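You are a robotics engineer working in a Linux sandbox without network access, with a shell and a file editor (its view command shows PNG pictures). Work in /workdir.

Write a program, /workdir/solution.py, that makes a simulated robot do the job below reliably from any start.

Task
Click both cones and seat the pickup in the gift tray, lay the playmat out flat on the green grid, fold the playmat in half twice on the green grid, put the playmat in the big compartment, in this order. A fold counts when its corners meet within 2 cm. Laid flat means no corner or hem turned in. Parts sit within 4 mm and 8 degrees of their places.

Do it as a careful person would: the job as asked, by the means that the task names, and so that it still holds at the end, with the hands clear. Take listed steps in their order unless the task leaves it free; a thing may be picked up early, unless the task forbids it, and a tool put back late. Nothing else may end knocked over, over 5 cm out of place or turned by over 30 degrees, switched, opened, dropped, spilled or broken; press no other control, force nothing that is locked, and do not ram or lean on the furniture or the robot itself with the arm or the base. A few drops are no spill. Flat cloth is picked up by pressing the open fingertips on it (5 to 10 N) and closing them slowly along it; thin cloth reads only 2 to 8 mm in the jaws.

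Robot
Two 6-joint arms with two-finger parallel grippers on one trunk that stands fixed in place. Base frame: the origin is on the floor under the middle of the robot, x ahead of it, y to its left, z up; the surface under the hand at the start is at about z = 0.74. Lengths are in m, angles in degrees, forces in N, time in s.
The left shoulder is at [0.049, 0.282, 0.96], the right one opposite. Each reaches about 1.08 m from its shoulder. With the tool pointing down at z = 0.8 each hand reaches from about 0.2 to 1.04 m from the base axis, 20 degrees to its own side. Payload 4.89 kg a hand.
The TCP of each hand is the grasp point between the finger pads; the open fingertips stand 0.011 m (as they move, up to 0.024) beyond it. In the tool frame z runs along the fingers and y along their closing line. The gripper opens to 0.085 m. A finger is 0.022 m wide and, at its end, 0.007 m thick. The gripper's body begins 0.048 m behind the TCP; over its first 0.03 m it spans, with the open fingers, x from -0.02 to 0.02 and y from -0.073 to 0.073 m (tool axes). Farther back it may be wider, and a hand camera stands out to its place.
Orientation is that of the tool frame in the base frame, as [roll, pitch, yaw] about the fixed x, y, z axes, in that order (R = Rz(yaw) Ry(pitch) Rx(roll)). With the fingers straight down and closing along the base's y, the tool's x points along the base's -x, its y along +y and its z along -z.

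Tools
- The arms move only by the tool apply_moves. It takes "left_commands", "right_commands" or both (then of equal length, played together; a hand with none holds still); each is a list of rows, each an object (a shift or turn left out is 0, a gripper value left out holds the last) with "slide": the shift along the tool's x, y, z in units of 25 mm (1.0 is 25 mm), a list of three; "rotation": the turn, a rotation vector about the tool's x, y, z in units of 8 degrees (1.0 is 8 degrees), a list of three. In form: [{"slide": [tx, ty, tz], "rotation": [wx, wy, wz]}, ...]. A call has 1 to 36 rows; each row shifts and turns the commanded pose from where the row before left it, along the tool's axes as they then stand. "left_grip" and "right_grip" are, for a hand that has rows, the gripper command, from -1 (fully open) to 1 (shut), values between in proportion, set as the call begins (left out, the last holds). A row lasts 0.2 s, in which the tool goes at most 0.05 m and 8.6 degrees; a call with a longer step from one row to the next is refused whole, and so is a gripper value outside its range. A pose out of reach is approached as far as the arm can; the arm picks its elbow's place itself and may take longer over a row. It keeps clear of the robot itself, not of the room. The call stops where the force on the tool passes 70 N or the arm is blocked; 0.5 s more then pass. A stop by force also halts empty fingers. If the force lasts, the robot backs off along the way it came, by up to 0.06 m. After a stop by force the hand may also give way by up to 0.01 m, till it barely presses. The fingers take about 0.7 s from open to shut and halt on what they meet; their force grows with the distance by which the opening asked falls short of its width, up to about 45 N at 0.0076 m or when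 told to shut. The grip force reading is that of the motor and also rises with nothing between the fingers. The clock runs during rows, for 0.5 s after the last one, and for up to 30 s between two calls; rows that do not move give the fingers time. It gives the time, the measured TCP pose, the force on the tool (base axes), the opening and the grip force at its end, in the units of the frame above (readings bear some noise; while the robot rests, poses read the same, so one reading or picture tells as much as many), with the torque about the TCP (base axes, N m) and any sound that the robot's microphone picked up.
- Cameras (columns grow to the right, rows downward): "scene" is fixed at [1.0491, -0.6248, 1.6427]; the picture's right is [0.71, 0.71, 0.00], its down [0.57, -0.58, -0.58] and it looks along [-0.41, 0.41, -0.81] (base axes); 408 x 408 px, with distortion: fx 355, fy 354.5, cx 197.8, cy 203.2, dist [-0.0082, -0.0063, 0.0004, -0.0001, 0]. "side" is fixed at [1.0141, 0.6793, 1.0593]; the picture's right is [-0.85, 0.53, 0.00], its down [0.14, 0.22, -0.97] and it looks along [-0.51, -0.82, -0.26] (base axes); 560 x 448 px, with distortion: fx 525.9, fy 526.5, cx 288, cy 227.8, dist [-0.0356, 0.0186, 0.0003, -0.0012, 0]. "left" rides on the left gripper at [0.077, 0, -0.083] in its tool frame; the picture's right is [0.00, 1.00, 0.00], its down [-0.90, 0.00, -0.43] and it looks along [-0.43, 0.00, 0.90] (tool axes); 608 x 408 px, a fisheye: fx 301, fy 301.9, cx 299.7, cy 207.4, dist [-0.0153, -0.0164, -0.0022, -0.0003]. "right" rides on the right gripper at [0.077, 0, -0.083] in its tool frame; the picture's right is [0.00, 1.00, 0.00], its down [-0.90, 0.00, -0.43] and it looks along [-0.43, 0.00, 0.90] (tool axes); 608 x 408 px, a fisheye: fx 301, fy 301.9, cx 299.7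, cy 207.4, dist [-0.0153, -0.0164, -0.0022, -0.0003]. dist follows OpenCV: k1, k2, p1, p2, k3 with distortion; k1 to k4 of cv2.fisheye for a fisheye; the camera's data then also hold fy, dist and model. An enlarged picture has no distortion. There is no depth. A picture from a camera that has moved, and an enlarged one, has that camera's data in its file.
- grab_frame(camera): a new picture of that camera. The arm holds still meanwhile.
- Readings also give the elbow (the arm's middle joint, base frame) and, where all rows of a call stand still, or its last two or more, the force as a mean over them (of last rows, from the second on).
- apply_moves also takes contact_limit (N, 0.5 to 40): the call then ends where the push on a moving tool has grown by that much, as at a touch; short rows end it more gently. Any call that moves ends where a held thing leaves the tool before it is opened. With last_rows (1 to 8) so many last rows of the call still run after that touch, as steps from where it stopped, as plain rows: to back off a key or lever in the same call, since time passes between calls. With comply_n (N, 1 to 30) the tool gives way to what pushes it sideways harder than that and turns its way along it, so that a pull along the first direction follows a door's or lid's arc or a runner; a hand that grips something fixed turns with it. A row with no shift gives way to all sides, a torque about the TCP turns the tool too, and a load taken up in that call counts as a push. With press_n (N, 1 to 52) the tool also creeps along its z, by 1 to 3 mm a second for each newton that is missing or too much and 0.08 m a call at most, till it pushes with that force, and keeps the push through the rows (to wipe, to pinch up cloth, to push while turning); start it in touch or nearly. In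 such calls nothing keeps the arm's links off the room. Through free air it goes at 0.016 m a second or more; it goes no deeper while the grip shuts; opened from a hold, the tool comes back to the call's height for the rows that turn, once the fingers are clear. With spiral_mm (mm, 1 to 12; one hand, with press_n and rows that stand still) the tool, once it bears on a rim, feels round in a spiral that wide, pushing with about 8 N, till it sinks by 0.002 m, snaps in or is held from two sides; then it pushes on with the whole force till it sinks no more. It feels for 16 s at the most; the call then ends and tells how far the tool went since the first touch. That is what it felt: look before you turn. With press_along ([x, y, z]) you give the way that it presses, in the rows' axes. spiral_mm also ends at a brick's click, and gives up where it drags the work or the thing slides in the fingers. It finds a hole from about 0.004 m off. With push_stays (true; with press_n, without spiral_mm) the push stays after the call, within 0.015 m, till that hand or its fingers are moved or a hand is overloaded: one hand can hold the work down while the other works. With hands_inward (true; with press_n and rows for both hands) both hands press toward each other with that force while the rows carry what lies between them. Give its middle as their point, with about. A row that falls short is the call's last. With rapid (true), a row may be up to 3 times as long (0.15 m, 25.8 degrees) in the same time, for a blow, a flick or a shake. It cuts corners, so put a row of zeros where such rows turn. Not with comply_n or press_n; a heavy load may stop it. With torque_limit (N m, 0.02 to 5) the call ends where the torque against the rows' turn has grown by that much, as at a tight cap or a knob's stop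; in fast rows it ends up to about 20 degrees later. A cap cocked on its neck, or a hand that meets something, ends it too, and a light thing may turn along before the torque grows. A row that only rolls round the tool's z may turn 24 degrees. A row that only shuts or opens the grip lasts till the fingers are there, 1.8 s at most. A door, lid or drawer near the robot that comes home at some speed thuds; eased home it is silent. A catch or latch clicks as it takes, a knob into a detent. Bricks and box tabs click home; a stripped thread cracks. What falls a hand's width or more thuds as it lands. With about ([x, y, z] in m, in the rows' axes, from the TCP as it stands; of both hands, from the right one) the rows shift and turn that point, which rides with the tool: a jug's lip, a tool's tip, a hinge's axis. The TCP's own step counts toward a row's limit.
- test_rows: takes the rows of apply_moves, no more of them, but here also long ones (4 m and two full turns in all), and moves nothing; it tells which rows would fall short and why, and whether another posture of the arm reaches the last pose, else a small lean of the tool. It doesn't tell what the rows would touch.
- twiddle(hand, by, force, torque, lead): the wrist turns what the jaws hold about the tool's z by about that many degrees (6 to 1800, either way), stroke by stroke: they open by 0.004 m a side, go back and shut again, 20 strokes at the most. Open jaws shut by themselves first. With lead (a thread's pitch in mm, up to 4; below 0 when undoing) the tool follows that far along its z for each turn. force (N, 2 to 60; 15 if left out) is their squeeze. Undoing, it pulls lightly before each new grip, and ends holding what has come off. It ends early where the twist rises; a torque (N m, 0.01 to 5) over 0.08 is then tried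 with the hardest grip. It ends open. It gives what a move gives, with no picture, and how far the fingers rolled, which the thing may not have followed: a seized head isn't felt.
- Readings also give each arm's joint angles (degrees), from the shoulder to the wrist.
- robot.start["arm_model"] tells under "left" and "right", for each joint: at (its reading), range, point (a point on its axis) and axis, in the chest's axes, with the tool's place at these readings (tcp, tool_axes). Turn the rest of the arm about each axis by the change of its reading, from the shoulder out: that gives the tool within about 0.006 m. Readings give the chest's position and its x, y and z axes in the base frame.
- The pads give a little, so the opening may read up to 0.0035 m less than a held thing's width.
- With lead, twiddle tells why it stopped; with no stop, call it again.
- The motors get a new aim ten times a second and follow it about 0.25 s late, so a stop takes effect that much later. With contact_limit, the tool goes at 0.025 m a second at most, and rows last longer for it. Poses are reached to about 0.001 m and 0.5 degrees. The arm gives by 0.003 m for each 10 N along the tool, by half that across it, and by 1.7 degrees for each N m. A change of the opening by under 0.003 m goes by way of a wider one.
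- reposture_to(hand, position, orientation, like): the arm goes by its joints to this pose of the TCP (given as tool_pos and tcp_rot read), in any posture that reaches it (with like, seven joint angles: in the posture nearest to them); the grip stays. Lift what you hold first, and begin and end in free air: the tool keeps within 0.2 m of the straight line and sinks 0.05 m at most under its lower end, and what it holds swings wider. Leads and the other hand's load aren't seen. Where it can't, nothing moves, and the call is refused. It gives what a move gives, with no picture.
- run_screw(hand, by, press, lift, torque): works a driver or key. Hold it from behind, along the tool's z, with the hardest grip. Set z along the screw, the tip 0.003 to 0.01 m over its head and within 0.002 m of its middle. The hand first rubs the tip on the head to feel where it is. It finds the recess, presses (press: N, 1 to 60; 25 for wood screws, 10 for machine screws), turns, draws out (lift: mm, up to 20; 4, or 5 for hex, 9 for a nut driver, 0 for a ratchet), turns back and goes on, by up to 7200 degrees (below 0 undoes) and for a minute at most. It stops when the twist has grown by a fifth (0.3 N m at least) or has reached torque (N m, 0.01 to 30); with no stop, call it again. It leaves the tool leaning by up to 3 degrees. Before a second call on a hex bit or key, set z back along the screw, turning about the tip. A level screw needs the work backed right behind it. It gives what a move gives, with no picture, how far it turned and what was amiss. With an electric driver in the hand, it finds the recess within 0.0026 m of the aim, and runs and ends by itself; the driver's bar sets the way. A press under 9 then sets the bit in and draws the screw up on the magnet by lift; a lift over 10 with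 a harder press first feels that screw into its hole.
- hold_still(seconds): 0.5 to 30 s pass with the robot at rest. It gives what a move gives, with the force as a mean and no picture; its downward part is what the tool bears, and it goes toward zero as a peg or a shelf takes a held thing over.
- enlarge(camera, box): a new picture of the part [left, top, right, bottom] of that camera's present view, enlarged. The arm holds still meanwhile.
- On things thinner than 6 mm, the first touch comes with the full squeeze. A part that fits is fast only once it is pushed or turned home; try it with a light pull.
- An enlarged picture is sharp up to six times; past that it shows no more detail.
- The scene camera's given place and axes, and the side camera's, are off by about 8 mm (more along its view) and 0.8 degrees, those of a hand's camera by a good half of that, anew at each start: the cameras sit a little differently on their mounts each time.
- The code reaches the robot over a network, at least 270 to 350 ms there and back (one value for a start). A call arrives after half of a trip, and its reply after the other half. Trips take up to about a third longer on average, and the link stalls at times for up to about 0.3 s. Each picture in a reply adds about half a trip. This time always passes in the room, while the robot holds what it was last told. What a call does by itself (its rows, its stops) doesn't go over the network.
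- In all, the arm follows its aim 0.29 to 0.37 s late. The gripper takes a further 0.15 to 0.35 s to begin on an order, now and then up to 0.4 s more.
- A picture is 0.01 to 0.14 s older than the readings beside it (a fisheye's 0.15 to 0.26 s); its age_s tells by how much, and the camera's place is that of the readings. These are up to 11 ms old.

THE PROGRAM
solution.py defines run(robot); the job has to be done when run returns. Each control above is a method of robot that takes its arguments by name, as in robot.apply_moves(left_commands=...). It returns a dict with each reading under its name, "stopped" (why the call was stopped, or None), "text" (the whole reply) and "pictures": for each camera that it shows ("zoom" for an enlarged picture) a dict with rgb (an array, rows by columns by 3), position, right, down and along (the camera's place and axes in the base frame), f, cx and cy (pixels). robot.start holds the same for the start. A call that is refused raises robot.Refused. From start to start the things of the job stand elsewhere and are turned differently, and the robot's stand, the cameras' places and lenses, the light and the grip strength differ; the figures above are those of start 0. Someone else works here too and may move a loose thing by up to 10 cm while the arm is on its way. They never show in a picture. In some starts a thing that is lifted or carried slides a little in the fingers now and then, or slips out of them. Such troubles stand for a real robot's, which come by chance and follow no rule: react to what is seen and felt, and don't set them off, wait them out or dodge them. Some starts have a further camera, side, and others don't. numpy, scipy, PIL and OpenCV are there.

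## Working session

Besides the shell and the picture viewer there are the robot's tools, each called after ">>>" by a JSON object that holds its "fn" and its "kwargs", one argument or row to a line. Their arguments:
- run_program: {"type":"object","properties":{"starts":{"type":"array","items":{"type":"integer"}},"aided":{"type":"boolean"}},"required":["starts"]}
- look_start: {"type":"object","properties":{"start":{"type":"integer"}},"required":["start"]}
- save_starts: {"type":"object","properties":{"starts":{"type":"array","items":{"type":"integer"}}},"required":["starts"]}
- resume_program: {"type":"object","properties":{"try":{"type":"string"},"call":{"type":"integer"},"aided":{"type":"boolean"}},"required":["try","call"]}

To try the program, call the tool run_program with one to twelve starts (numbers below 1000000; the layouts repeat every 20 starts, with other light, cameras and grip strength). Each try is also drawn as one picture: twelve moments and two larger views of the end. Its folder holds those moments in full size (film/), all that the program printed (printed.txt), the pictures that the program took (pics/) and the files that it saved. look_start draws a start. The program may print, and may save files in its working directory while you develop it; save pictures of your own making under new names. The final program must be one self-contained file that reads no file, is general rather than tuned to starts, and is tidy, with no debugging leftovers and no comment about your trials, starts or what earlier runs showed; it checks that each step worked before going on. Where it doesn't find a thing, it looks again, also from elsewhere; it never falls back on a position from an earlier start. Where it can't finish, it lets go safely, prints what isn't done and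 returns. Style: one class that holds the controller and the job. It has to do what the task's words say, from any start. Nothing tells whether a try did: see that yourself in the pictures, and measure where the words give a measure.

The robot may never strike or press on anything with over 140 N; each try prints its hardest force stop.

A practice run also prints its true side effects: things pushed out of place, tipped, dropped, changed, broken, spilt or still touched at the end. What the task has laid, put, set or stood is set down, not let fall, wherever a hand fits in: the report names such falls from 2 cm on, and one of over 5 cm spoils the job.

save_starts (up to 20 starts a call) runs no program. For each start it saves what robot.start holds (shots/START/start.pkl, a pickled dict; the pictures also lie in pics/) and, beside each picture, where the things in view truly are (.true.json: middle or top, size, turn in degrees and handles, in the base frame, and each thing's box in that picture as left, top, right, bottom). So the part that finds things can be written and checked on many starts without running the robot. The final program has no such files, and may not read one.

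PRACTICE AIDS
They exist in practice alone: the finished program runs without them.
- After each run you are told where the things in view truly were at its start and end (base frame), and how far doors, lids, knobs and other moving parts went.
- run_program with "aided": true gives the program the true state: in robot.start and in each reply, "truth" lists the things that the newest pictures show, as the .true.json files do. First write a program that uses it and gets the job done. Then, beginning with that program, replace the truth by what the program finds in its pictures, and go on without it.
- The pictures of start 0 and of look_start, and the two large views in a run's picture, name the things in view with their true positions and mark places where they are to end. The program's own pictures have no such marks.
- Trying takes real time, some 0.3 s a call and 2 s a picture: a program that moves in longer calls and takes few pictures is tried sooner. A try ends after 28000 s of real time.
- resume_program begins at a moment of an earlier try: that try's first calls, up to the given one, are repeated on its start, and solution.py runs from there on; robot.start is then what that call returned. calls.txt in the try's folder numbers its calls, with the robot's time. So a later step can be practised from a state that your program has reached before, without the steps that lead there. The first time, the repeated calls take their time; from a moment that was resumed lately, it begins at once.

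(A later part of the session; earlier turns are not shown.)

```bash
    def grip_choices(self, yaw, stops, half):
        """The ways for two hands to share a hem, their jaws at this yaw from its direction, that the wrists can take through stops."""
        for side, left, right in itertools.product((1, -1), *[(0, -180, 180, -360, 360)] * 2):
            grips = {'left': (side, yaw + left), 'right': (-side, yaw + right)}
            if all(self.can_turn(hand, pose(middle + s * half * heading(way + 90), 0, way + turn))
                   for middle, way in stops for hand, (s, turn) in grips.items()):
                yield grips

    def give_up(self, way):
        """After a hold has failed: lays down what still hangs from a hand, drawn out over the grid."""
        self.log('GIVE UP', self.reading['stopped'], [self.width(hand) for hand in HANDS])
        holding = [hand for hand in HANDS if self.holds([hand])]
        height = max([self.aim[hand][2] - TABLE - SHUT_TIP for hand in holding], default=0)
        if height > 0.03:
            for hand in set(HANDS) - set(holding):
                self.go(hand, *self.route(hand, self.parking(hand)), grip=PINCH)
            middle = np.mean([self.aim[hand][:2] for hand in holding], 0)
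            shift = self.grid[:2] + (-0.02, -0.03) + min(height / 2, 0.15) * heading(way) - middle
            ends = {hand: pose(self.aim[hand][:2] + shift, TABLE + SHUT_TIP, self.aim[hand][3]) for hand in holding}
            self.follow(self.laying(ends, way, height / 1.1, 0) + [self.lifted(ends, 0.012)], speed=0.15)
        self.release(HANDS)
        return False

    # ------------------------------------------------ laying the playmat flat

'''+heap+'''    def fetch_mat(self):
        """Takes the heaped mat by a fold on the side that faces the grid, and draws it onto the grid."""
        hand = 'left'
        heap = self.find_heap(hand) - [0, 0, 3]
        at = heap[:2] + turned((0, -0.066), heap[2])
        self.travel({hand: self.eased(hand, pose(at, TABLE + 0.09, heap[2] + 90))}, TABLE + 0.09, grips={hand: 0.05}, settle=1)
        self.go(hand, self.eased(hand, pose(at, TABLE + 0.045, heap[2] + 90)), speed=0.1)
        self.rest([hand], grip=0.001)
        self.say('heap', hand)
        if self.holds([hand]):
            self.tow(hand, heap[2] - 90)
        else:
            self.release([hand])

    def tow(self, hand, way):
        """Draws the mat that one hand holds over the grid toward the robot, so that its far end trails out open."""
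        x, y = self.grid[:2]
        y -= 0.04
        at, yaw = self.aim[hand][:2], self.aim[hand][3]
        turn = wrap(180 - way)
        stops = [(at, 0.08, 0), (at + 0.08 * heading(way), 0.17, 0), ((x + 0.14, y + 0.07), 0.18, 0.3), ((x + 0.04, y + 0.01), 0.18, 0.65),
                 ((x - 0.07, y), 0.15, 0.95), ((x - 0.16, y), 0.07, 1), ((x - 0.175, y), 0.02, 1)]
        self.go(hand, *[self.eased(hand, pose(xy, TABLE + SHUT_TIP + height, yaw + share * turn)) for xy, height, share in stops], speed=0.15)
        self.say('towed', hand)
        self.release([hand], 0.06)

    def spread_ends(self, grips, way, half, length):
        """Where the hands end when they lay the mat out in this direction."""
        bed = self.grid[:2] + (-0.025, -0.03)
        return self.abreast(grips, bed + (length / 2 - V['lead']) * heading(way), way, half)

    def plan_spread(self, chart):
        """The best way to take the mat by two corners of one hem and lay it out; None if there is none."""
        choices = []
        for flaw, pair in self.mat_hems(chart):
            way = bearing(pair[1]['tip'] - pair[-1]['tip']) - 90
            outs = {side: way + np.clip(wrap(corner['ways'][side > 0] + 90 * side - way), -35, 35) for side, corner in pair.items()}
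            points = {side: pair[side]['tip'] - V['depth'] * heading(out) - side * V['inset'] * heading(out + 90) for side, out in outs.items()}
            choices += [(flaw + abs(turn) / 400 + 0.4 * (abs(wrap(way + turn, 180)) > 45), points, outs, way, way + turn)
                        for turn in wrap(np.array([0, 90, -90, 180]) - way) if abs(turn) < 125]
        for flaw, points, outs, way, final in sorted(choices, key=lambda choice: choice[0])[:16]:
            middle, half = (points[1] + points[-1]) / 2, min(norm(points[1] - points[-1]) / 2, 0.11)
            start = self.grid[:2] + (-0.025, -0.03) - (MAT[0] / 2 + 0.03) * heading(final)
            plans = []
            for grips in self.grip_choices(V['yaw'], [(middle, way), (start, final), (start + MAT[0] * heading(final), final)], 0.12):
                splay = 12 if half < 0.1 else 0
                goals = {hand: pose(points[side], TABLE + SHUT_TIP, outs[side] + yaw) for hand, (side, yaw) in grips.items()}
                if V['yaw']:
                    goals = {hand: leaning(p, outs[grips[hand][0]] - 90 * grips[hand][0], splay) for hand, p in goals.items()}
                if min(self.margin([{hand: p}]) for hand, p in goals.items()) < 0:
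                    continue
                leant = leaning(goals['left'], bearing(goals['right'][:2] - goals['left'][:2]), 30) + [0, 0, 0.014, 0, 0, 0]
                together = self.clearance(goals) > 0.005
                lift = [self.lifted(self.abreast(grips, middle - back * heading(way), way, half, splay), height) for back, height in ((0.01, 0.08), (0.06, 0.24))]
                lift += self.swinging(grips, (middle - 0.1 * heading(way), start), (way, final), half, HANG, splay)[1:]
                ends = self.spread_ends(grips, final, 0.12, MAT[0])
                flaps = {hand: final + side * (90 - V['yaw']) for hand, (side, _) in grips.items()}
                lay = self.laying(ends, final, MAT[0], 0.03) + self.landing(ends, flaps, 0)
                margin = self.margin(lift + lay + ([] if together else [{'left': leant, 'right': goals['right']}]))
                if margin > 0:
                    plans.append(((not together, -round(min(margin, 0.011), 3), sum(abs(p[3]) for p in goals.values())),
                                  {'goals': goals, 'leant': None if together else leant, 'grips': grips, 'flaps': flaps, 'lift': lift, 'start': start, 'way': final}))
            if plans:
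                self.log('spread plan', round(flaw, 2), round(way), round(final), min(plans, key=lambda plan: plan[0])[0], {side: p.round(3) for side, p in points.items()})
                return min(plans, key=lambda plan: plan[0])[1]
        return None

    def spread(self, plan):
        """Takes the mat by two corners, lets it hang, draws the hem taut and lays the mat out."""
        goals, grips, way = plan['goals'], plan['grips'], plan['way']
        if plan['leant'] is None:
            held = self.pinch(goals)
        else:
            self.make_way('left', goals['left'])
            held = self.pinch({'left': goals['left']}) and self.go('left', plan['leant'], speed=0.08) and self.pinch({'right': goals['right']})
        if not held or not self.carry(plan['lift'], 0.18, settle=2):
            return self.give_up(way)
        self.follow([self.lifted(self.abreast(grips, plan['start'], way, 0.165), HANG)], contact_limit=2.5)
        half = norm(np.subtract(*[self.fingertips(hand) for hand in HANDS])) / 2 - 0.002
        for hand in HANDS: self.say('stretched %.3f' % half, hand)
        self.peek('hang')
        length = MAT[0] if half < MAT.mean() / 2 - V['slack'] else MAT[1]
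        ends = self.spread_ends(grips, way, half, length)
        if not self.holds(HANDS) or not self.carry(self.laying(ends, way, length - 0.03, 0.05) + self.landing(ends, plan['flaps'], 0), 0.15):
            return self.give_up(way)
        self.lay_off(ends, plan['flaps'], 0)
        return True

    def fingertips(self, hand):
        now = self.measured(hand)
        return now[:3] + attitude(now).apply([0, 0, SHUT_TIP])

    def smooth(self, tip, out):
        """Brushes a corner that stands up outward and presses it down."""
        options = []
        for hand, yaw in itertools.product(HANDS, wrap(out + 90, 180) + np.array([0, -180, 180])):
            ends = {hand: pose(tip, TABLE + SHUT_TIP, yaw)}
            steps = [self.lifted(ends, height, {hand: out}, shift) for shift, height in ((-0.042, 0.04), (-0.042, 0.01), (-0.015, 0.0055), (0.004, 0.003))]
            options.append((self.margin(steps) < 0, norm(steps[-1][hand][4:]), norm(tip - self.base[hand][:2]) + abs(yaw) / 1000, len(options), hand, steps))
        *_, hand, steps = min(options)
        self.travel(steps[0], TABLE + 0.1, grips={hand: 0.006})
        self.press(steps[1:])

    def lay_flat(self):
        """Works on the mat till it lies open on the grid with no corner or hem turned in; gives its chart."""
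        smoothed = 0
        for _ in range(V['rounds']):
            chart = self.scan()
            self.note('scan', chart, self.mat_corners(chart) if chart else ())
            self.mark('scan')
            if chart is None or (outside(self.grid, GRID, chart['points'][chart['cloth']]) < 0).mean() < 0.4:
                self.fetch_mat()
                continue
            blunt = self.blunt_corners(chart)
            if blunt == []:
                return chart
            if blunt and smoothed < 2:
                smoothed += 1
                for corner in blunt:
                    self.smooth(*corner)
                continue
            smoothed = 0
            plan = self.plan_spread(chart)
            require(plan, 'the playmat lies out of reach')
            self.spread(plan)
        require(False, 'the playmat could not be laid flat')

    # ------------------------------------------------------ folding the playmat

    def plan_fold(self, chart, ways, length, finals, inset):
        """The best way to take the cloth by the hem in one of these directions and double it; None if there is none.

        finals lists, best first, the direction in which that hem may end and the place of the doubled cloth.
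        """
        hang = length - PINCH + 0.004
        for final, centre in finals:
            plans = []
            for way, splay in itertools.product(ways, (0, 8, 16)):
                tips = self.tips(chart, way)
                way += wrap(bearing(tips[1] - tips[-1]) - 90 - way)
                final = way + wrap(final - way)
                if abs(final - way) > 115:
                    continue
                middle, half = (tips[1] + tips[-1]) / 2 - PINCH_DEPTH * heading(way), norm(tips[1] - tips[-1]) / 2 - inset
                hem = centre + length / 4 * heading(final)
                for grips in self.grip_choices(90, [(middle, way), (hem, final)], half):
                    goals, ends, ahead = self.abreast(grips, middle, way, half, splay), self.abreast(grips, hem, final, half, splay), dict.fromkeys(HANDS, final)
                    lift = [self.lifted(goals, height, dict.fromkeys(HANDS, way), -back) for back, height in ((0.01, 0.04), (0.3 * hang, 0.65 * hang))]
                    lift += self.swinging(grips, (middle - 0.5 * hang * heading(way), hem + 0.05 * heading(final)), (way, final), half, hang + 0.025, splay)
                    down = [self.lifted(ends, hang - 0.005, ahead, 0.02), self.lifted(ends, hang - length / 2, ahead, -length / 2 - 0.01)]
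                    margin = self.margin([goals])
                    if margin > 0:
                        margin = min(margin, self.margin(lift + down + self.landing(self.abreast(grips, hem - HEM_LEAD * heading(final), final, half, splay), ahead, 0)))
                    if margin > 0:
                        plans.append(((-round(min(margin, 0.01), 3), splay, abs(final - way)),
                                      {'goals': goals, 'grips': grips, 'lift': lift, 'down': down, 'from': way, 'way': final, 'half': half, 'splay': splay}))
            if plans:
                self.log('fold plan', final, min(plans, key=lambda plan: plan[0])[0])
                return min(plans, key=lambda plan: plan[0])[1]
        return None

    def fold(self, plan, layers, inset, anchor=0):
        """Hangs the cloth by one hem, lays its lower half down on its face, and brings the held hem over onto the other.

        With an anchor, the corners on that side are the ones to match. Gives the lower corners and the hem's direction, or None.
        """
        grips, way = plan['grips'], plan['way']
        if not (self.pinch(plan['goals'], layers) and self.carry(plan['lift'], 0.18, settle=2) and self.peek('hang') and self.carry(plan['down'], 0.13, settle=2)):
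            return self.give_up(way) or None
        chart = self.chart([self.look(hand) for hand in HANDS], TABLE + layers * LAYER)
        if chart is None:
            return self.give_up(way) or None
        tips = self.tips(chart, way)
        self.note('apex', chart, marks=tips.values())
        way += wrap(bearing(tips[1] - tips[-1]) - 90 - way)
        half = plan['half'] + 0.001
        spare = norm(tips[1] - tips[-1]) / 2 - inset - half
        self.log('lower', {side: tip.round(4) for side, tip in tips.items()}, round(way, 1), round(spare, 4), [read(chart, 'border', tip).round(3) for tip in tips.values()])
        end = (tips[1] + tips[-1]) / 2 - HEM_LEAD * heading(way) + anchor * spare * heading(way + 90)
        ends, ahead = self.abreast(grips, end, way, half, plan['splay']), dict.fromkeys(HANDS, way)
        start = np.mean([self.fingertips(hand) for hand in HANDS], 0)
        run, rise = norm(end - start[:2]), start[2] - TABLE
        arc = [self.lifted(ends, height * rise, ahead, -back * run, lean) for back, height, lean in ((0.7, 0.97, 0), (0.35, 0.72, 10), (0.13, 0.42, 20))]
        if not self.carry(arc + self.landing(ends, ahead, layers * LAYER), 0.1):
            return self.give_up(way) or None
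        self.lay_off(ends, ahead, layers * LAYER)
        return tips, way

    def fold_twice(self, chart):
        """Folds the flat mat across its length and then across its width; gives the chart, the open edge's direction and the corners' side."""
        x, y = self.grid[:2]
        along = self.box_of(chart)[0][2]
        finals = [(way, np.array([x - 0.06, y + shift])) for way in (180, 0, 90, -90) for shift in (-0.02, 0.02, -0.06)]
        plan = self.plan_fold(chart, (along, along + 180), MAT[0], finals, V['inset1'])
        require(plan, 'the playmat lies out of reach for folding')
        folded = self.fold(plan, 1, V['inset1'])
        if not folded:
            return None
        chart, first = self.scan(2), folded[1]
        self.note('fold1', chart)
        self.mark('fold1')
        finals = [(way, np.array([x - 0.07, y + shift])) for way in (180, 0) for shift in (-0.03, 0.02, -0.08)]
        plan = self.plan_fold(chart, (first + 90, first - 90), MAT[1], finals, V['inset2'])
        require(plan, 'the playmat lies out of reach for folding')
        side = 1 if wrap(first - plan['from']) > 0 else -1
        folded = self.fold(plan, 2, V['inset2'], side)
        if not folded:
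            return None
        chart = self.scan(3)
        self.note('fold2', chart)
        self.mark('fold2', way=folded[1], side=side)
        return chart, folded[1], side

    def stow(self, chart, way, side):
        """Takes the folded mat by its open edge, which faces this direction, and lays it in the big compartment."""
        hand, length = 'right', MAT[1] / 2
        tips = self.tips(chart, way)
        offset = side * max(norm(tips[1] - tips[-1]) / 2 - V['inset3'], 0)
        at = (tips[1] + tips[-1]) / 2 + offset * heading(way + 90) - V['depth3'] * heading(way)
        plans = []
        for final, yaw in itertools.product(way + wrap(self.tray[2] - way, 90) + np.array([0, -90, 90]), (90, -90, 270, -270, 450, -450)):
            grips, ahead = {hand: (0, yaw)}, {hand: final}
            end = self.in_tray((0, COMPARTMENT_Y)) + (length / 2 - HEM_LEAD - 0.012) * heading(final) + offset * heading(final + 90)
            goals, ends = self.abreast(grips, at, way, 0), self.abreast(grips, end, final, 0)
            steps = [self.lifted(goals, height, {hand: way}, -back) for back, height in ((0.005, 0.04), (0.04, 0.11))]
            steps += self.swinging(grips, (at - 0.06 * heading(way), end - 0.06 * heading(final)), (way, final), 0, 0.24)
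            steps += [self.lifted(ends, length + 0.02, ahead, -0.06)]
            steps += self.laying(ends, final, length - 0.02, -0.005, TRAY_FLOOR + 0.005) + self.landing(ends, ahead, TRAY_FLOOR + 3 * LAYER)
            if self.margin([goals] + steps) > 0:
                plans.append((abs(wrap(final - 180)) + abs(goals[hand][3] - self.easiest_yaw(hand, goals[hand])) / 4, len(plans), goals, ends, ahead, steps))
        require(plans, 'the folded playmat lies out of reach')
        *_, goals, ends, ahead, steps = min(plans)
        self.make_way(hand, goals[hand])
        if not (self.pinch(goals, 3) and self.carry(steps[:-6], 0.14) and self.peek('carried') and self.carry(steps[-6:], 0.1)):
            return False
        self.lay_off(ends, ahead, TRAY_FLOOR + 3 * LAYER)
        return True

'''+tray.rstrip()+'\n')

p='dev/tail.py'; s=open(p).read()
s=s.replace('''        else:
            return
        if c is not None: print('     gaps', gaps(c))
''','''        else:
            return True
        if c is not None: print('     gaps', gaps(c))
        return True

    def mark(self, name, **extra):
        _marks[name] = _marks.get(name, -1) + 1
        self.extra = extra
        save_state(self, f'{name}{_marks[name]}' if name == 'scan' else name)
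''')
s=s.replace("_peeks = [0]","_peeks = [0]\n_marks = {}")
s=s.replace("V = {'press': 3}","V = dict(lean=40, lead=0.026, depth=0.02, inset=0.024, yaw=90, slack=0.024, rounds=7, border=0.046, inset1=0.024, inset2=0.022, inset3=0.1, depth3=0.02)")
open(p,'w').write(s)
E
cat > dev/t19.py <<'E'
exec(open('dev/off.py').read()); exec(open('dev/draw.py').read())
V = dict(lean=40, lead=0.026, depth=0.02, inset=0.024, yaw=90, slack=0.024, rounds=7, border=0.046, inset1=0.024, inset2=0.022, inset3=0.1, depth3=0.02)
import re
ims=[]
for s in (20,22,23,24,26,27,28,29,33,36,38):
    for m in list(re.finditer(r'pic (\d+) scan', open(f'runs/034_start{s}/log.txt').read()))[:2]:
        n=int(m.group(1)); j,a=load(f'034_start{s}',n-1); j,b=load(f'034_start{s}',n)
        ch=j.chart([a,b]); print('==',s,n)
        bl=j.blunt_corners(ch); print('blunt',None if bl is None else len(bl))
        marks=[]
        for kind in ('side','edge'):
            V.update(dict(yaw=0,depth=0.014,inset=0.021,lead=0.014,slack=0.04) if kind=='side' else dict(yaw=90,depth=0.02,inset=0.024,lead=0.026,slack=0.024))
            t=time.time(); plan=j.plan_spread(ch); print(kind, round(time.time()-t,1), plan and plan['grips'])
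            if plan: marks+=[p[:2] for p in plan['goals'].values()]
        if bl is not None:
            x,y=j.grid[:2]; along=j.box_of(ch)[0][2]
            finals = [(way, np.array([x - 0.06, y + shift])) for way in (180, 0, 90, -90) for shift in (-0.02, 0.02, -0.06)]
            t=time.time(); plan=j.plan_fold(ch,(along,along+180),MAT[0],finals,0.024); print('fold',round(time.time()-t,1),plan and plan['grips'])
        cv2.imwrite(f'/tmp/start{s}_{n}.png',draw(ch,j.mat_corners(ch),None,marks))
E
rm -f /tmp/start*.png; python3 dev/t19.py 2>&1 | sed 's/array//g; s/np.float64//g' | cut -c1-170; python3 dev/crop.py /tmp/m.png 6 300 /tmp/start*.png
```

```text
== 20 34
flatness [ 0.577 -0.12  27.883] [0.34  0.191] 0.497 [0.056 0.059 0.006 0.   ] -0.001 -0.005
blunt None
spread plan 0.26 22 0 (False, -0.011, (36.3958268447015)) {-1: ([ 0.722, -0.109]), 1: ([0.669, 0.019])}
side 0.0 {'left': (1, 0), 'right': (-1, 0)}
spread plan 0.26 22 0 (False, -0.011, (144.18047938796522)) {-1: ([ 0.715, -0.11 ]), 1: ([0.663, 0.016])}
edge 0.1 {'left': (1, -90), 'right': (-1, -90)}
== 20 36
flatness [ 0.62  -0.118  2.459] [0.364 0.308] 0.979 [0.065 0.046 0.06  0.05 ] 0.02 -0.015
blunt 0
spread plan 0.21 -2 0 (False, -0.011, (6.825305990683944)) {-1: ([ 0.77 , -0.219]), 1: ([0.779, 0.022])}
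side 0.0 {'left': (1, 0), 'right': (-1, 0)}
spread plan 0.21 -2 0 (False, -0.011, (173.17469400931606)) {-1: ([ 0.765, -0.215]), 1: ([0.773, 0.019])}
edge 0.0 {'left': (1, -90), 'right': (-1, 90)}
fold plan 180.0 (-0.01, 0, (0.2717078558067101))
fold 0.1 {'left': (-1, -90), 'right': (1, -90)}
== 22 38
flatness [ 0.586 -0.102 32.372] [0.364 0.193] 0.46 [0.065 0.06  0.    0.   ] -0.001 -0.011
blunt None
spread plan 1.13 17 0 (False, -0.011, (47.37822671421577)) {-1: ([ 0.72, -0.1 ]), 1: ([0.672, 0.054])}
side 0.0 {'left': (1, 0), 'right': (-1, 0)}
spread plan 1.13 17 0 (False, -0.011, (148.39688966317837)) {-1: ([ 0.714, -0.101]), 1: ([0.666, 0.052])}
edge 0.1 {'left': (1, -90), 'right': (-1, -90)}
== 22 40
flatness [  0.541  -0.092 -24.507] [0.228 0.195] 0.302 [0.021 0.064 0.036 0.025] -0.001 -0.017
blunt None
spread plan 0.8 -115 -180 (True, -0.011, (103.06228884373746)) {-1: ([ 0.433, -0.13 ]), 1: ([ 0.548, -0.176])}
side 0.1 {'left': (-1, 180), 'right': (1, 180)}
spread plan 0.8 -115 -180 (False, -0.011, (137.4507961052903)) {-1: ([ 0.437, -0.125]), 1: ([ 0.552, -0.17 ])}
edge 0.1 {'left': (-1, 90), 'right': (1, 270)}
== 23 34
flatness [ 0.666 -0.005 26.936] [0.333 0.197] 0.442 [0.057 0.059 0.014 0.   ] -0.001 -0.002
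blunt None
spread plan 0.52 24 0 (False, -0.011, (44.67611076077003)) {-1: ([0.816, 0.005]), 1: ([0.755, 0.135])}
side 0.0 {'left': (1, 0), 'right': (-1, 0)}
spread plan 0.52 24 0 (False, -0.011, (135.32388923922997)) {-1: ([0.809, 0.003]), 1: ([0.749, 0.132])}
edge 0.1 {'left': (1, -90), 'right': (-1, -90)}
== 23 36
flatness [ 0.615  0.012 20.794] [0.254 0.199] 0.324 [0.006 0.028 0.031 0.03 ] -0.001 -0.01
blunt None
spread plan 2.64 -57 0 (True, -0.011, (133.30286242341998)) {-1: ([ 0.64 , -0.061]), 1: ([0.729, 0.004])}
side 0.0 {'left': (1, 0), 'right': (-1, 0)}
spread plan 2.64 -57 0 (False, -0.011, (186.53840668499447)) {-1: ([ 0.64 , -0.055]), 1: ([0.724, 0.008])}
edge 0.1 {'left': (1, -90), 'right': (-1, 90)}
== 24 37
flatness [ 0.565 -0.004 33.69 ] [0.308 0.221] 0.487 [0.063 0.06  0.013 0.   ] -0.001 -0.006
blunt None
spread plan 0.08 32 0 (False, -0.011, (65.50300644095358)) {-1: ([ 0.719, -0.004]), 1: ([0.627, 0.145])}
side 0.0 {'left': (1, 0), 'right': (-1, 0)}
spread plan 0.08 32 0 (False, -0.011, (114.49699355904642)) {-1: ([ 0.712, -0.006]), 1: ([0.623, 0.139])}
edge 0.1 {'left': (1, -90), 'right': (-1, -90)}
== 24 39
flatness [ 0.61  -0.002 -1.579] [0.352 0.304] 0.957 [0.055 0.053 0.058 0.051] 0.022 -0.023
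blunt 0
spread plan 0.16 -1 0 (False, -0.011, (8.868764836454147)) {-1: ([ 0.762, -0.121]), 1: ([0.765, 0.124])}
side 0.0 {'left': (1, 0), 'right': (-1, 0)}
spread plan 0.16 -1 0 (False, -0.011, (171.13123516354585)) {-1: ([ 0.757, -0.117]), 1: ([0.759, 0.121])}
edge 0.1 {'left': (1, -90), 'right': (-1, 90)}
fold plan 180.0 (-0.01, 0, (5.798697811028433))
fold 0.2 {'left': (-1, -90), 'right': (1, -90)}
== 26 34
flatness [ 0.615 -0.057 26.952] [0.335 0.191] 0.473 [0.065 0.059 0.007 0.   ] -0.001 -0.012
blunt None
spread plan 0.28 25 0 (False, -0.011, (58.72204713615719)) {-1: ([ 0.77 , -0.047]), 1: ([0.715, 0.075])}
side 0.0 {'left': (1, 0), 'right': (-1, 0)}
spread plan 0.28 25 0 (False, -0.011, (121.27795286384281)) {-1: ([ 0.763, -0.049]), 1: ([0.71, 0.07])}
edge 0.1 {'left': (1, -90), 'right': (-1, -90)}
== 26 36
flatness [ 0.665 -0.043 -3.731] [0.357 0.301] 0.947 [0.051 0.058 0.059 0.02 ] -0.001 -0.009
blunt None
spread plan 0.01 -5 0 (False, -0.011, (11.036343719476633)) {-1: ([ 0.813, -0.172]), 1: ([0.831, 0.074])}
side 0.0 {'left': (1, 0), 'right': (-1, 0)}
spread plan 0.01 -5 0 (False, -0.011, (168.96365628052337)) {-1: ([ 0.807, -0.168]), 1: ([0.825, 0.071])}
edge 0.0 {'left': (1, 90), 'right': (-1, 90)}
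== 27 34
flatness [ 0.615 -0.169 20.556] [0.324 0.209] 0.455 [0.066 0.058 0.04  0.008] -0.001 -0.006
blunt None
spread plan 0.12 16 0 (False, -0.011, (40.43560257700031)) {-1: ([ 0.76, -0.19]), 1: ([ 0.719, -0.042])}
side 0.0 {'left': (1, 0), 'right': (-1, 0)}
spread plan 0.12 16 0 (False, -0.011, (139.5643974229997)) {-1: ([ 0.753, -0.191]), 1: ([ 0.713, -0.046])}
edge 0.0 {'left': (1, -90), 'right': (-1, -90)}
== 27 36
flatness [ 0.66  -0.145 -1.884] [0.357 0.307] 0.994 [0.055 0.047 0.059 0.059] 0.022 -0.023
blunt 0
spread plan 0.01 -184 -180 (False, -0.011, (7.567806349473386)) {-1: ([ 0.511, -0.012]), 1: ([ 0.496, -0.258])}
side 0.1 {'left': (-1, 180), 'right': (1, 180)}
spread plan 0.01 -184 -180 (False, -0.011, (172.4321936505266)) {-1: ([ 0.517, -0.015]), 1: ([ 0.502, -0.256])}
edge 0.1 {'left': (-1, 270), 'right': (1, 270)}
fold plan 180.0 (-0.01, 0, (3.683124205183958))
fold 0.2 {'left': (-1, -90), 'right': (1, -90)}
== 28 38
flatness [ 0.565 -0.114 28.752] [0.352 0.19 ] 0.447 [0.054 0.059 0.05  0.015] -0.001 0.016
blunt None
spread plan 0.21 22 0 (False, -0.011, (48.442919065809065)) {-1: ([ 0.717, -0.107]), 1: ([0.664, 0.026])}
side 0.0 {'left': (1, 0), 'right': (-1, 0)}
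spread plan 0.21 22 0 (False, -0.011, (131.55708093419094)) {-1: ([ 0.711, -0.109]), 1: ([0.659, 0.022])}
edge 0.1 {'left': (1, -90), 'right': (-1, -90)}
== 28 40
flatness [ 0.546 -0.098 41.634] [0.287 0.189] 0.317 [0.021 0.    0.029 0.03 ] -0.001 -0.012
blunt None
spread plan 4.5 -228 -180 (False, -0.011, (117.23253358427954)) {-1: ([0.578, 0.035]), 1: ([ 0.43 , -0.105])}
side 0.2 {'left': (-1, 180), 'right': (1, 180)}
spread plan 3.31 -131 -180 (False, -0.011, (207.35676399880504)) {-1: ([ 0.431, -0.116]), 1: ([ 0.509, -0.157])}
edge 0.1 {'left': (-1, 90), 'right': (1, 270)}
== 29 33
flatness [ 0.513 -0.051 22.714] [0.328 0.139] 0.341 [ 0.054  0.031  0.    -0.001] -0.001 -0.009
blunt None
spread plan 1.46 18 0 (True, (-0.0), (44.99248125482441)) {-1: ([ 0.652, -0.042]), 1: ([0.623, 0.051])}
side 0.0 {'left': (1, 0), 'right': (-1, 0)}
spread plan 1.46 18 0 (False, -0.011, (220.52437202160098)) {-1: ([ 0.645, -0.044]), 1: ([0.617, 0.048])}
edge 0.1 {'left': (1, -90), 'right': (-1, 90)}
== 29 35
flatness [ 0.595 -0.08   3.355] [0.356 0.278] 0.775 [0.057 0.01  0.053 0.052] -0.001 0.004
blunt None
spread plan 0.6 -175 -180 (False, -0.011, (10.480094674928836)) {-1: ([0.436, 0.019]), 1: ([ 0.457, -0.204])}
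side 0.1 {'left': (-1, 180), 'right': (1, 180)}
spread plan 0.6 -175 -180 (False, -0.011, (169.51990532507116)) {-1: ([0.443, 0.016]), 1: ([ 0.463, -0.201])}
edge 0.1 {'left': (-1, 90), 'right': (1, 90)}
== 33 34
flatness [ 0.576 -0.139 38.1  ] [0.348 0.206] 0.499 [0.065 0.059 0.016 0.   ] -0.001 -0.008
blunt None
spread plan 0.06 25 0 (False, -0.011, (59.95854767496482)) {-1: ([ 0.713, -0.132]), 1: ([0.648, 0.018])}
side 0.1 {'left': (1, 0), 'right': (-1, 0)}
spread plan 0.06 25 0 (False, -0.011, (120.04145232503518)) {-1: ([ 0.706, -0.134]), 1: ([0.643, 0.013])}
edge 0.1 {'left': (1, -90), 'right': (-1, -90)}
== 33 36
flatness [ 0.581 -0.086 -3.48 ] [0.398 0.125] 0.373 [0.02  0.039 0.026 0.071] -0.001 0.006
blunt None
spread plan 2.97 -85 0 (False, -0.011, (147.62469686518068)) {-1: ([ 0.441, -0.121]), 1: ([ 0.753, -0.102])}
side 0.0 {'left': (1, 0), 'right': (-1, 0)}
spread plan 2.97 -85 0 (False, -0.011, (32.37530313481932)) {-1: ([ 0.443, -0.115]), 1: ([ 0.747, -0.098])}
edge 0.1 {'left': (1, 90), 'right': (-1, 90)}
== 36 33
flatness [ 0.622  0.019 23.063] [0.345 0.152] 0.38 [0.055 0.038 0.004 0.003] -0.001 -0.009
blunt None
spread plan 1.23 15 0 (True, -0.011, (67.3811231024672)) {-1: ([0.762, 0.024]), 1: ([0.733, 0.134])}
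side 0.0 {'left': (1, 0), 'right': (-1, 0)}
spread plan 1.23 15 0 (False, -0.011, (247.3811231024672)) {-1: ([0.756, 0.021]), 1: ([0.726, 0.133])}
edge 0.1 {'left': (1, -90), 'right': (-1, 90)}
== 36 35
flatness [ 0.58   0.019 -9.66 ] [0.224 0.216] 0.289 [0.046 0.    0.019 0.028] -0.001 -0.016
blunt None
spread plan 2.61 -227 -180 (False, -0.011, (77.12151399991376)) {-1: ([0.634, 0.094]), 1: ([ 0.48 , -0.039])}
side 0.1 {'left': (-1, 180), 'right': (1, 180)}
spread plan 2.61 -227 -180 (False, -0.011, (102.87848600008624)) {-1: ([0.635, 0.087]), 1: ([ 0.486, -0.038])}
edge 0.1 {'left': (-1, 270), 'right': (1, 270)}
== 38 37
flatness [ 0.518 -0.101 27.52 ] [0.332 0.2  ] 0.471 [0.065 0.058 0.043 0.004] -0.001 -0.01
blunt None
spread plan 0.3 26 0 (False, -0.011, (57.86572693427854)) {-1: ([ 0.668, -0.086]), 1: ([0.611, 0.035])}
side 0.0 {'left': (1, 0), 'right': (-1, 0)}
spread plan 0.3 26 0 (False, -0.011, (122.13427306572146)) {-1: ([ 0.662, -0.088]), 1: ([0.606, 0.031])}
edge 0.1 {'left': (1, -90), 'right': (-1, -90)}
== 38 39
flatness [ 0.564 -0.106 -1.975] [0.35  0.312] 0.971 [0.061 0.044 0.059 0.044] 0.022 -0.016
blunt 2
spread plan 0.45 -3 0 (False, -0.011, (18.004918638909743)) {-1: ([ 0.717, -0.222]), 1: ([0.723, 0.023])}
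side 0.1 {'left': (1, 0), 'right': (-1, 0)}
spread plan 0.45 -3 0 (False, -0.011, (161.99508136109026)) {-1: ([ 0.712, -0.217]), 1: ([0.717, 0.021])}
edge 0.1 {'left': (1, 90), 'right': (-1, 90)}
fold plan 180.0 (-0.01, 0, (8.00857752965959))
fold 0.1 {'left': (-1, -90), 'right': (1, -90)}
```

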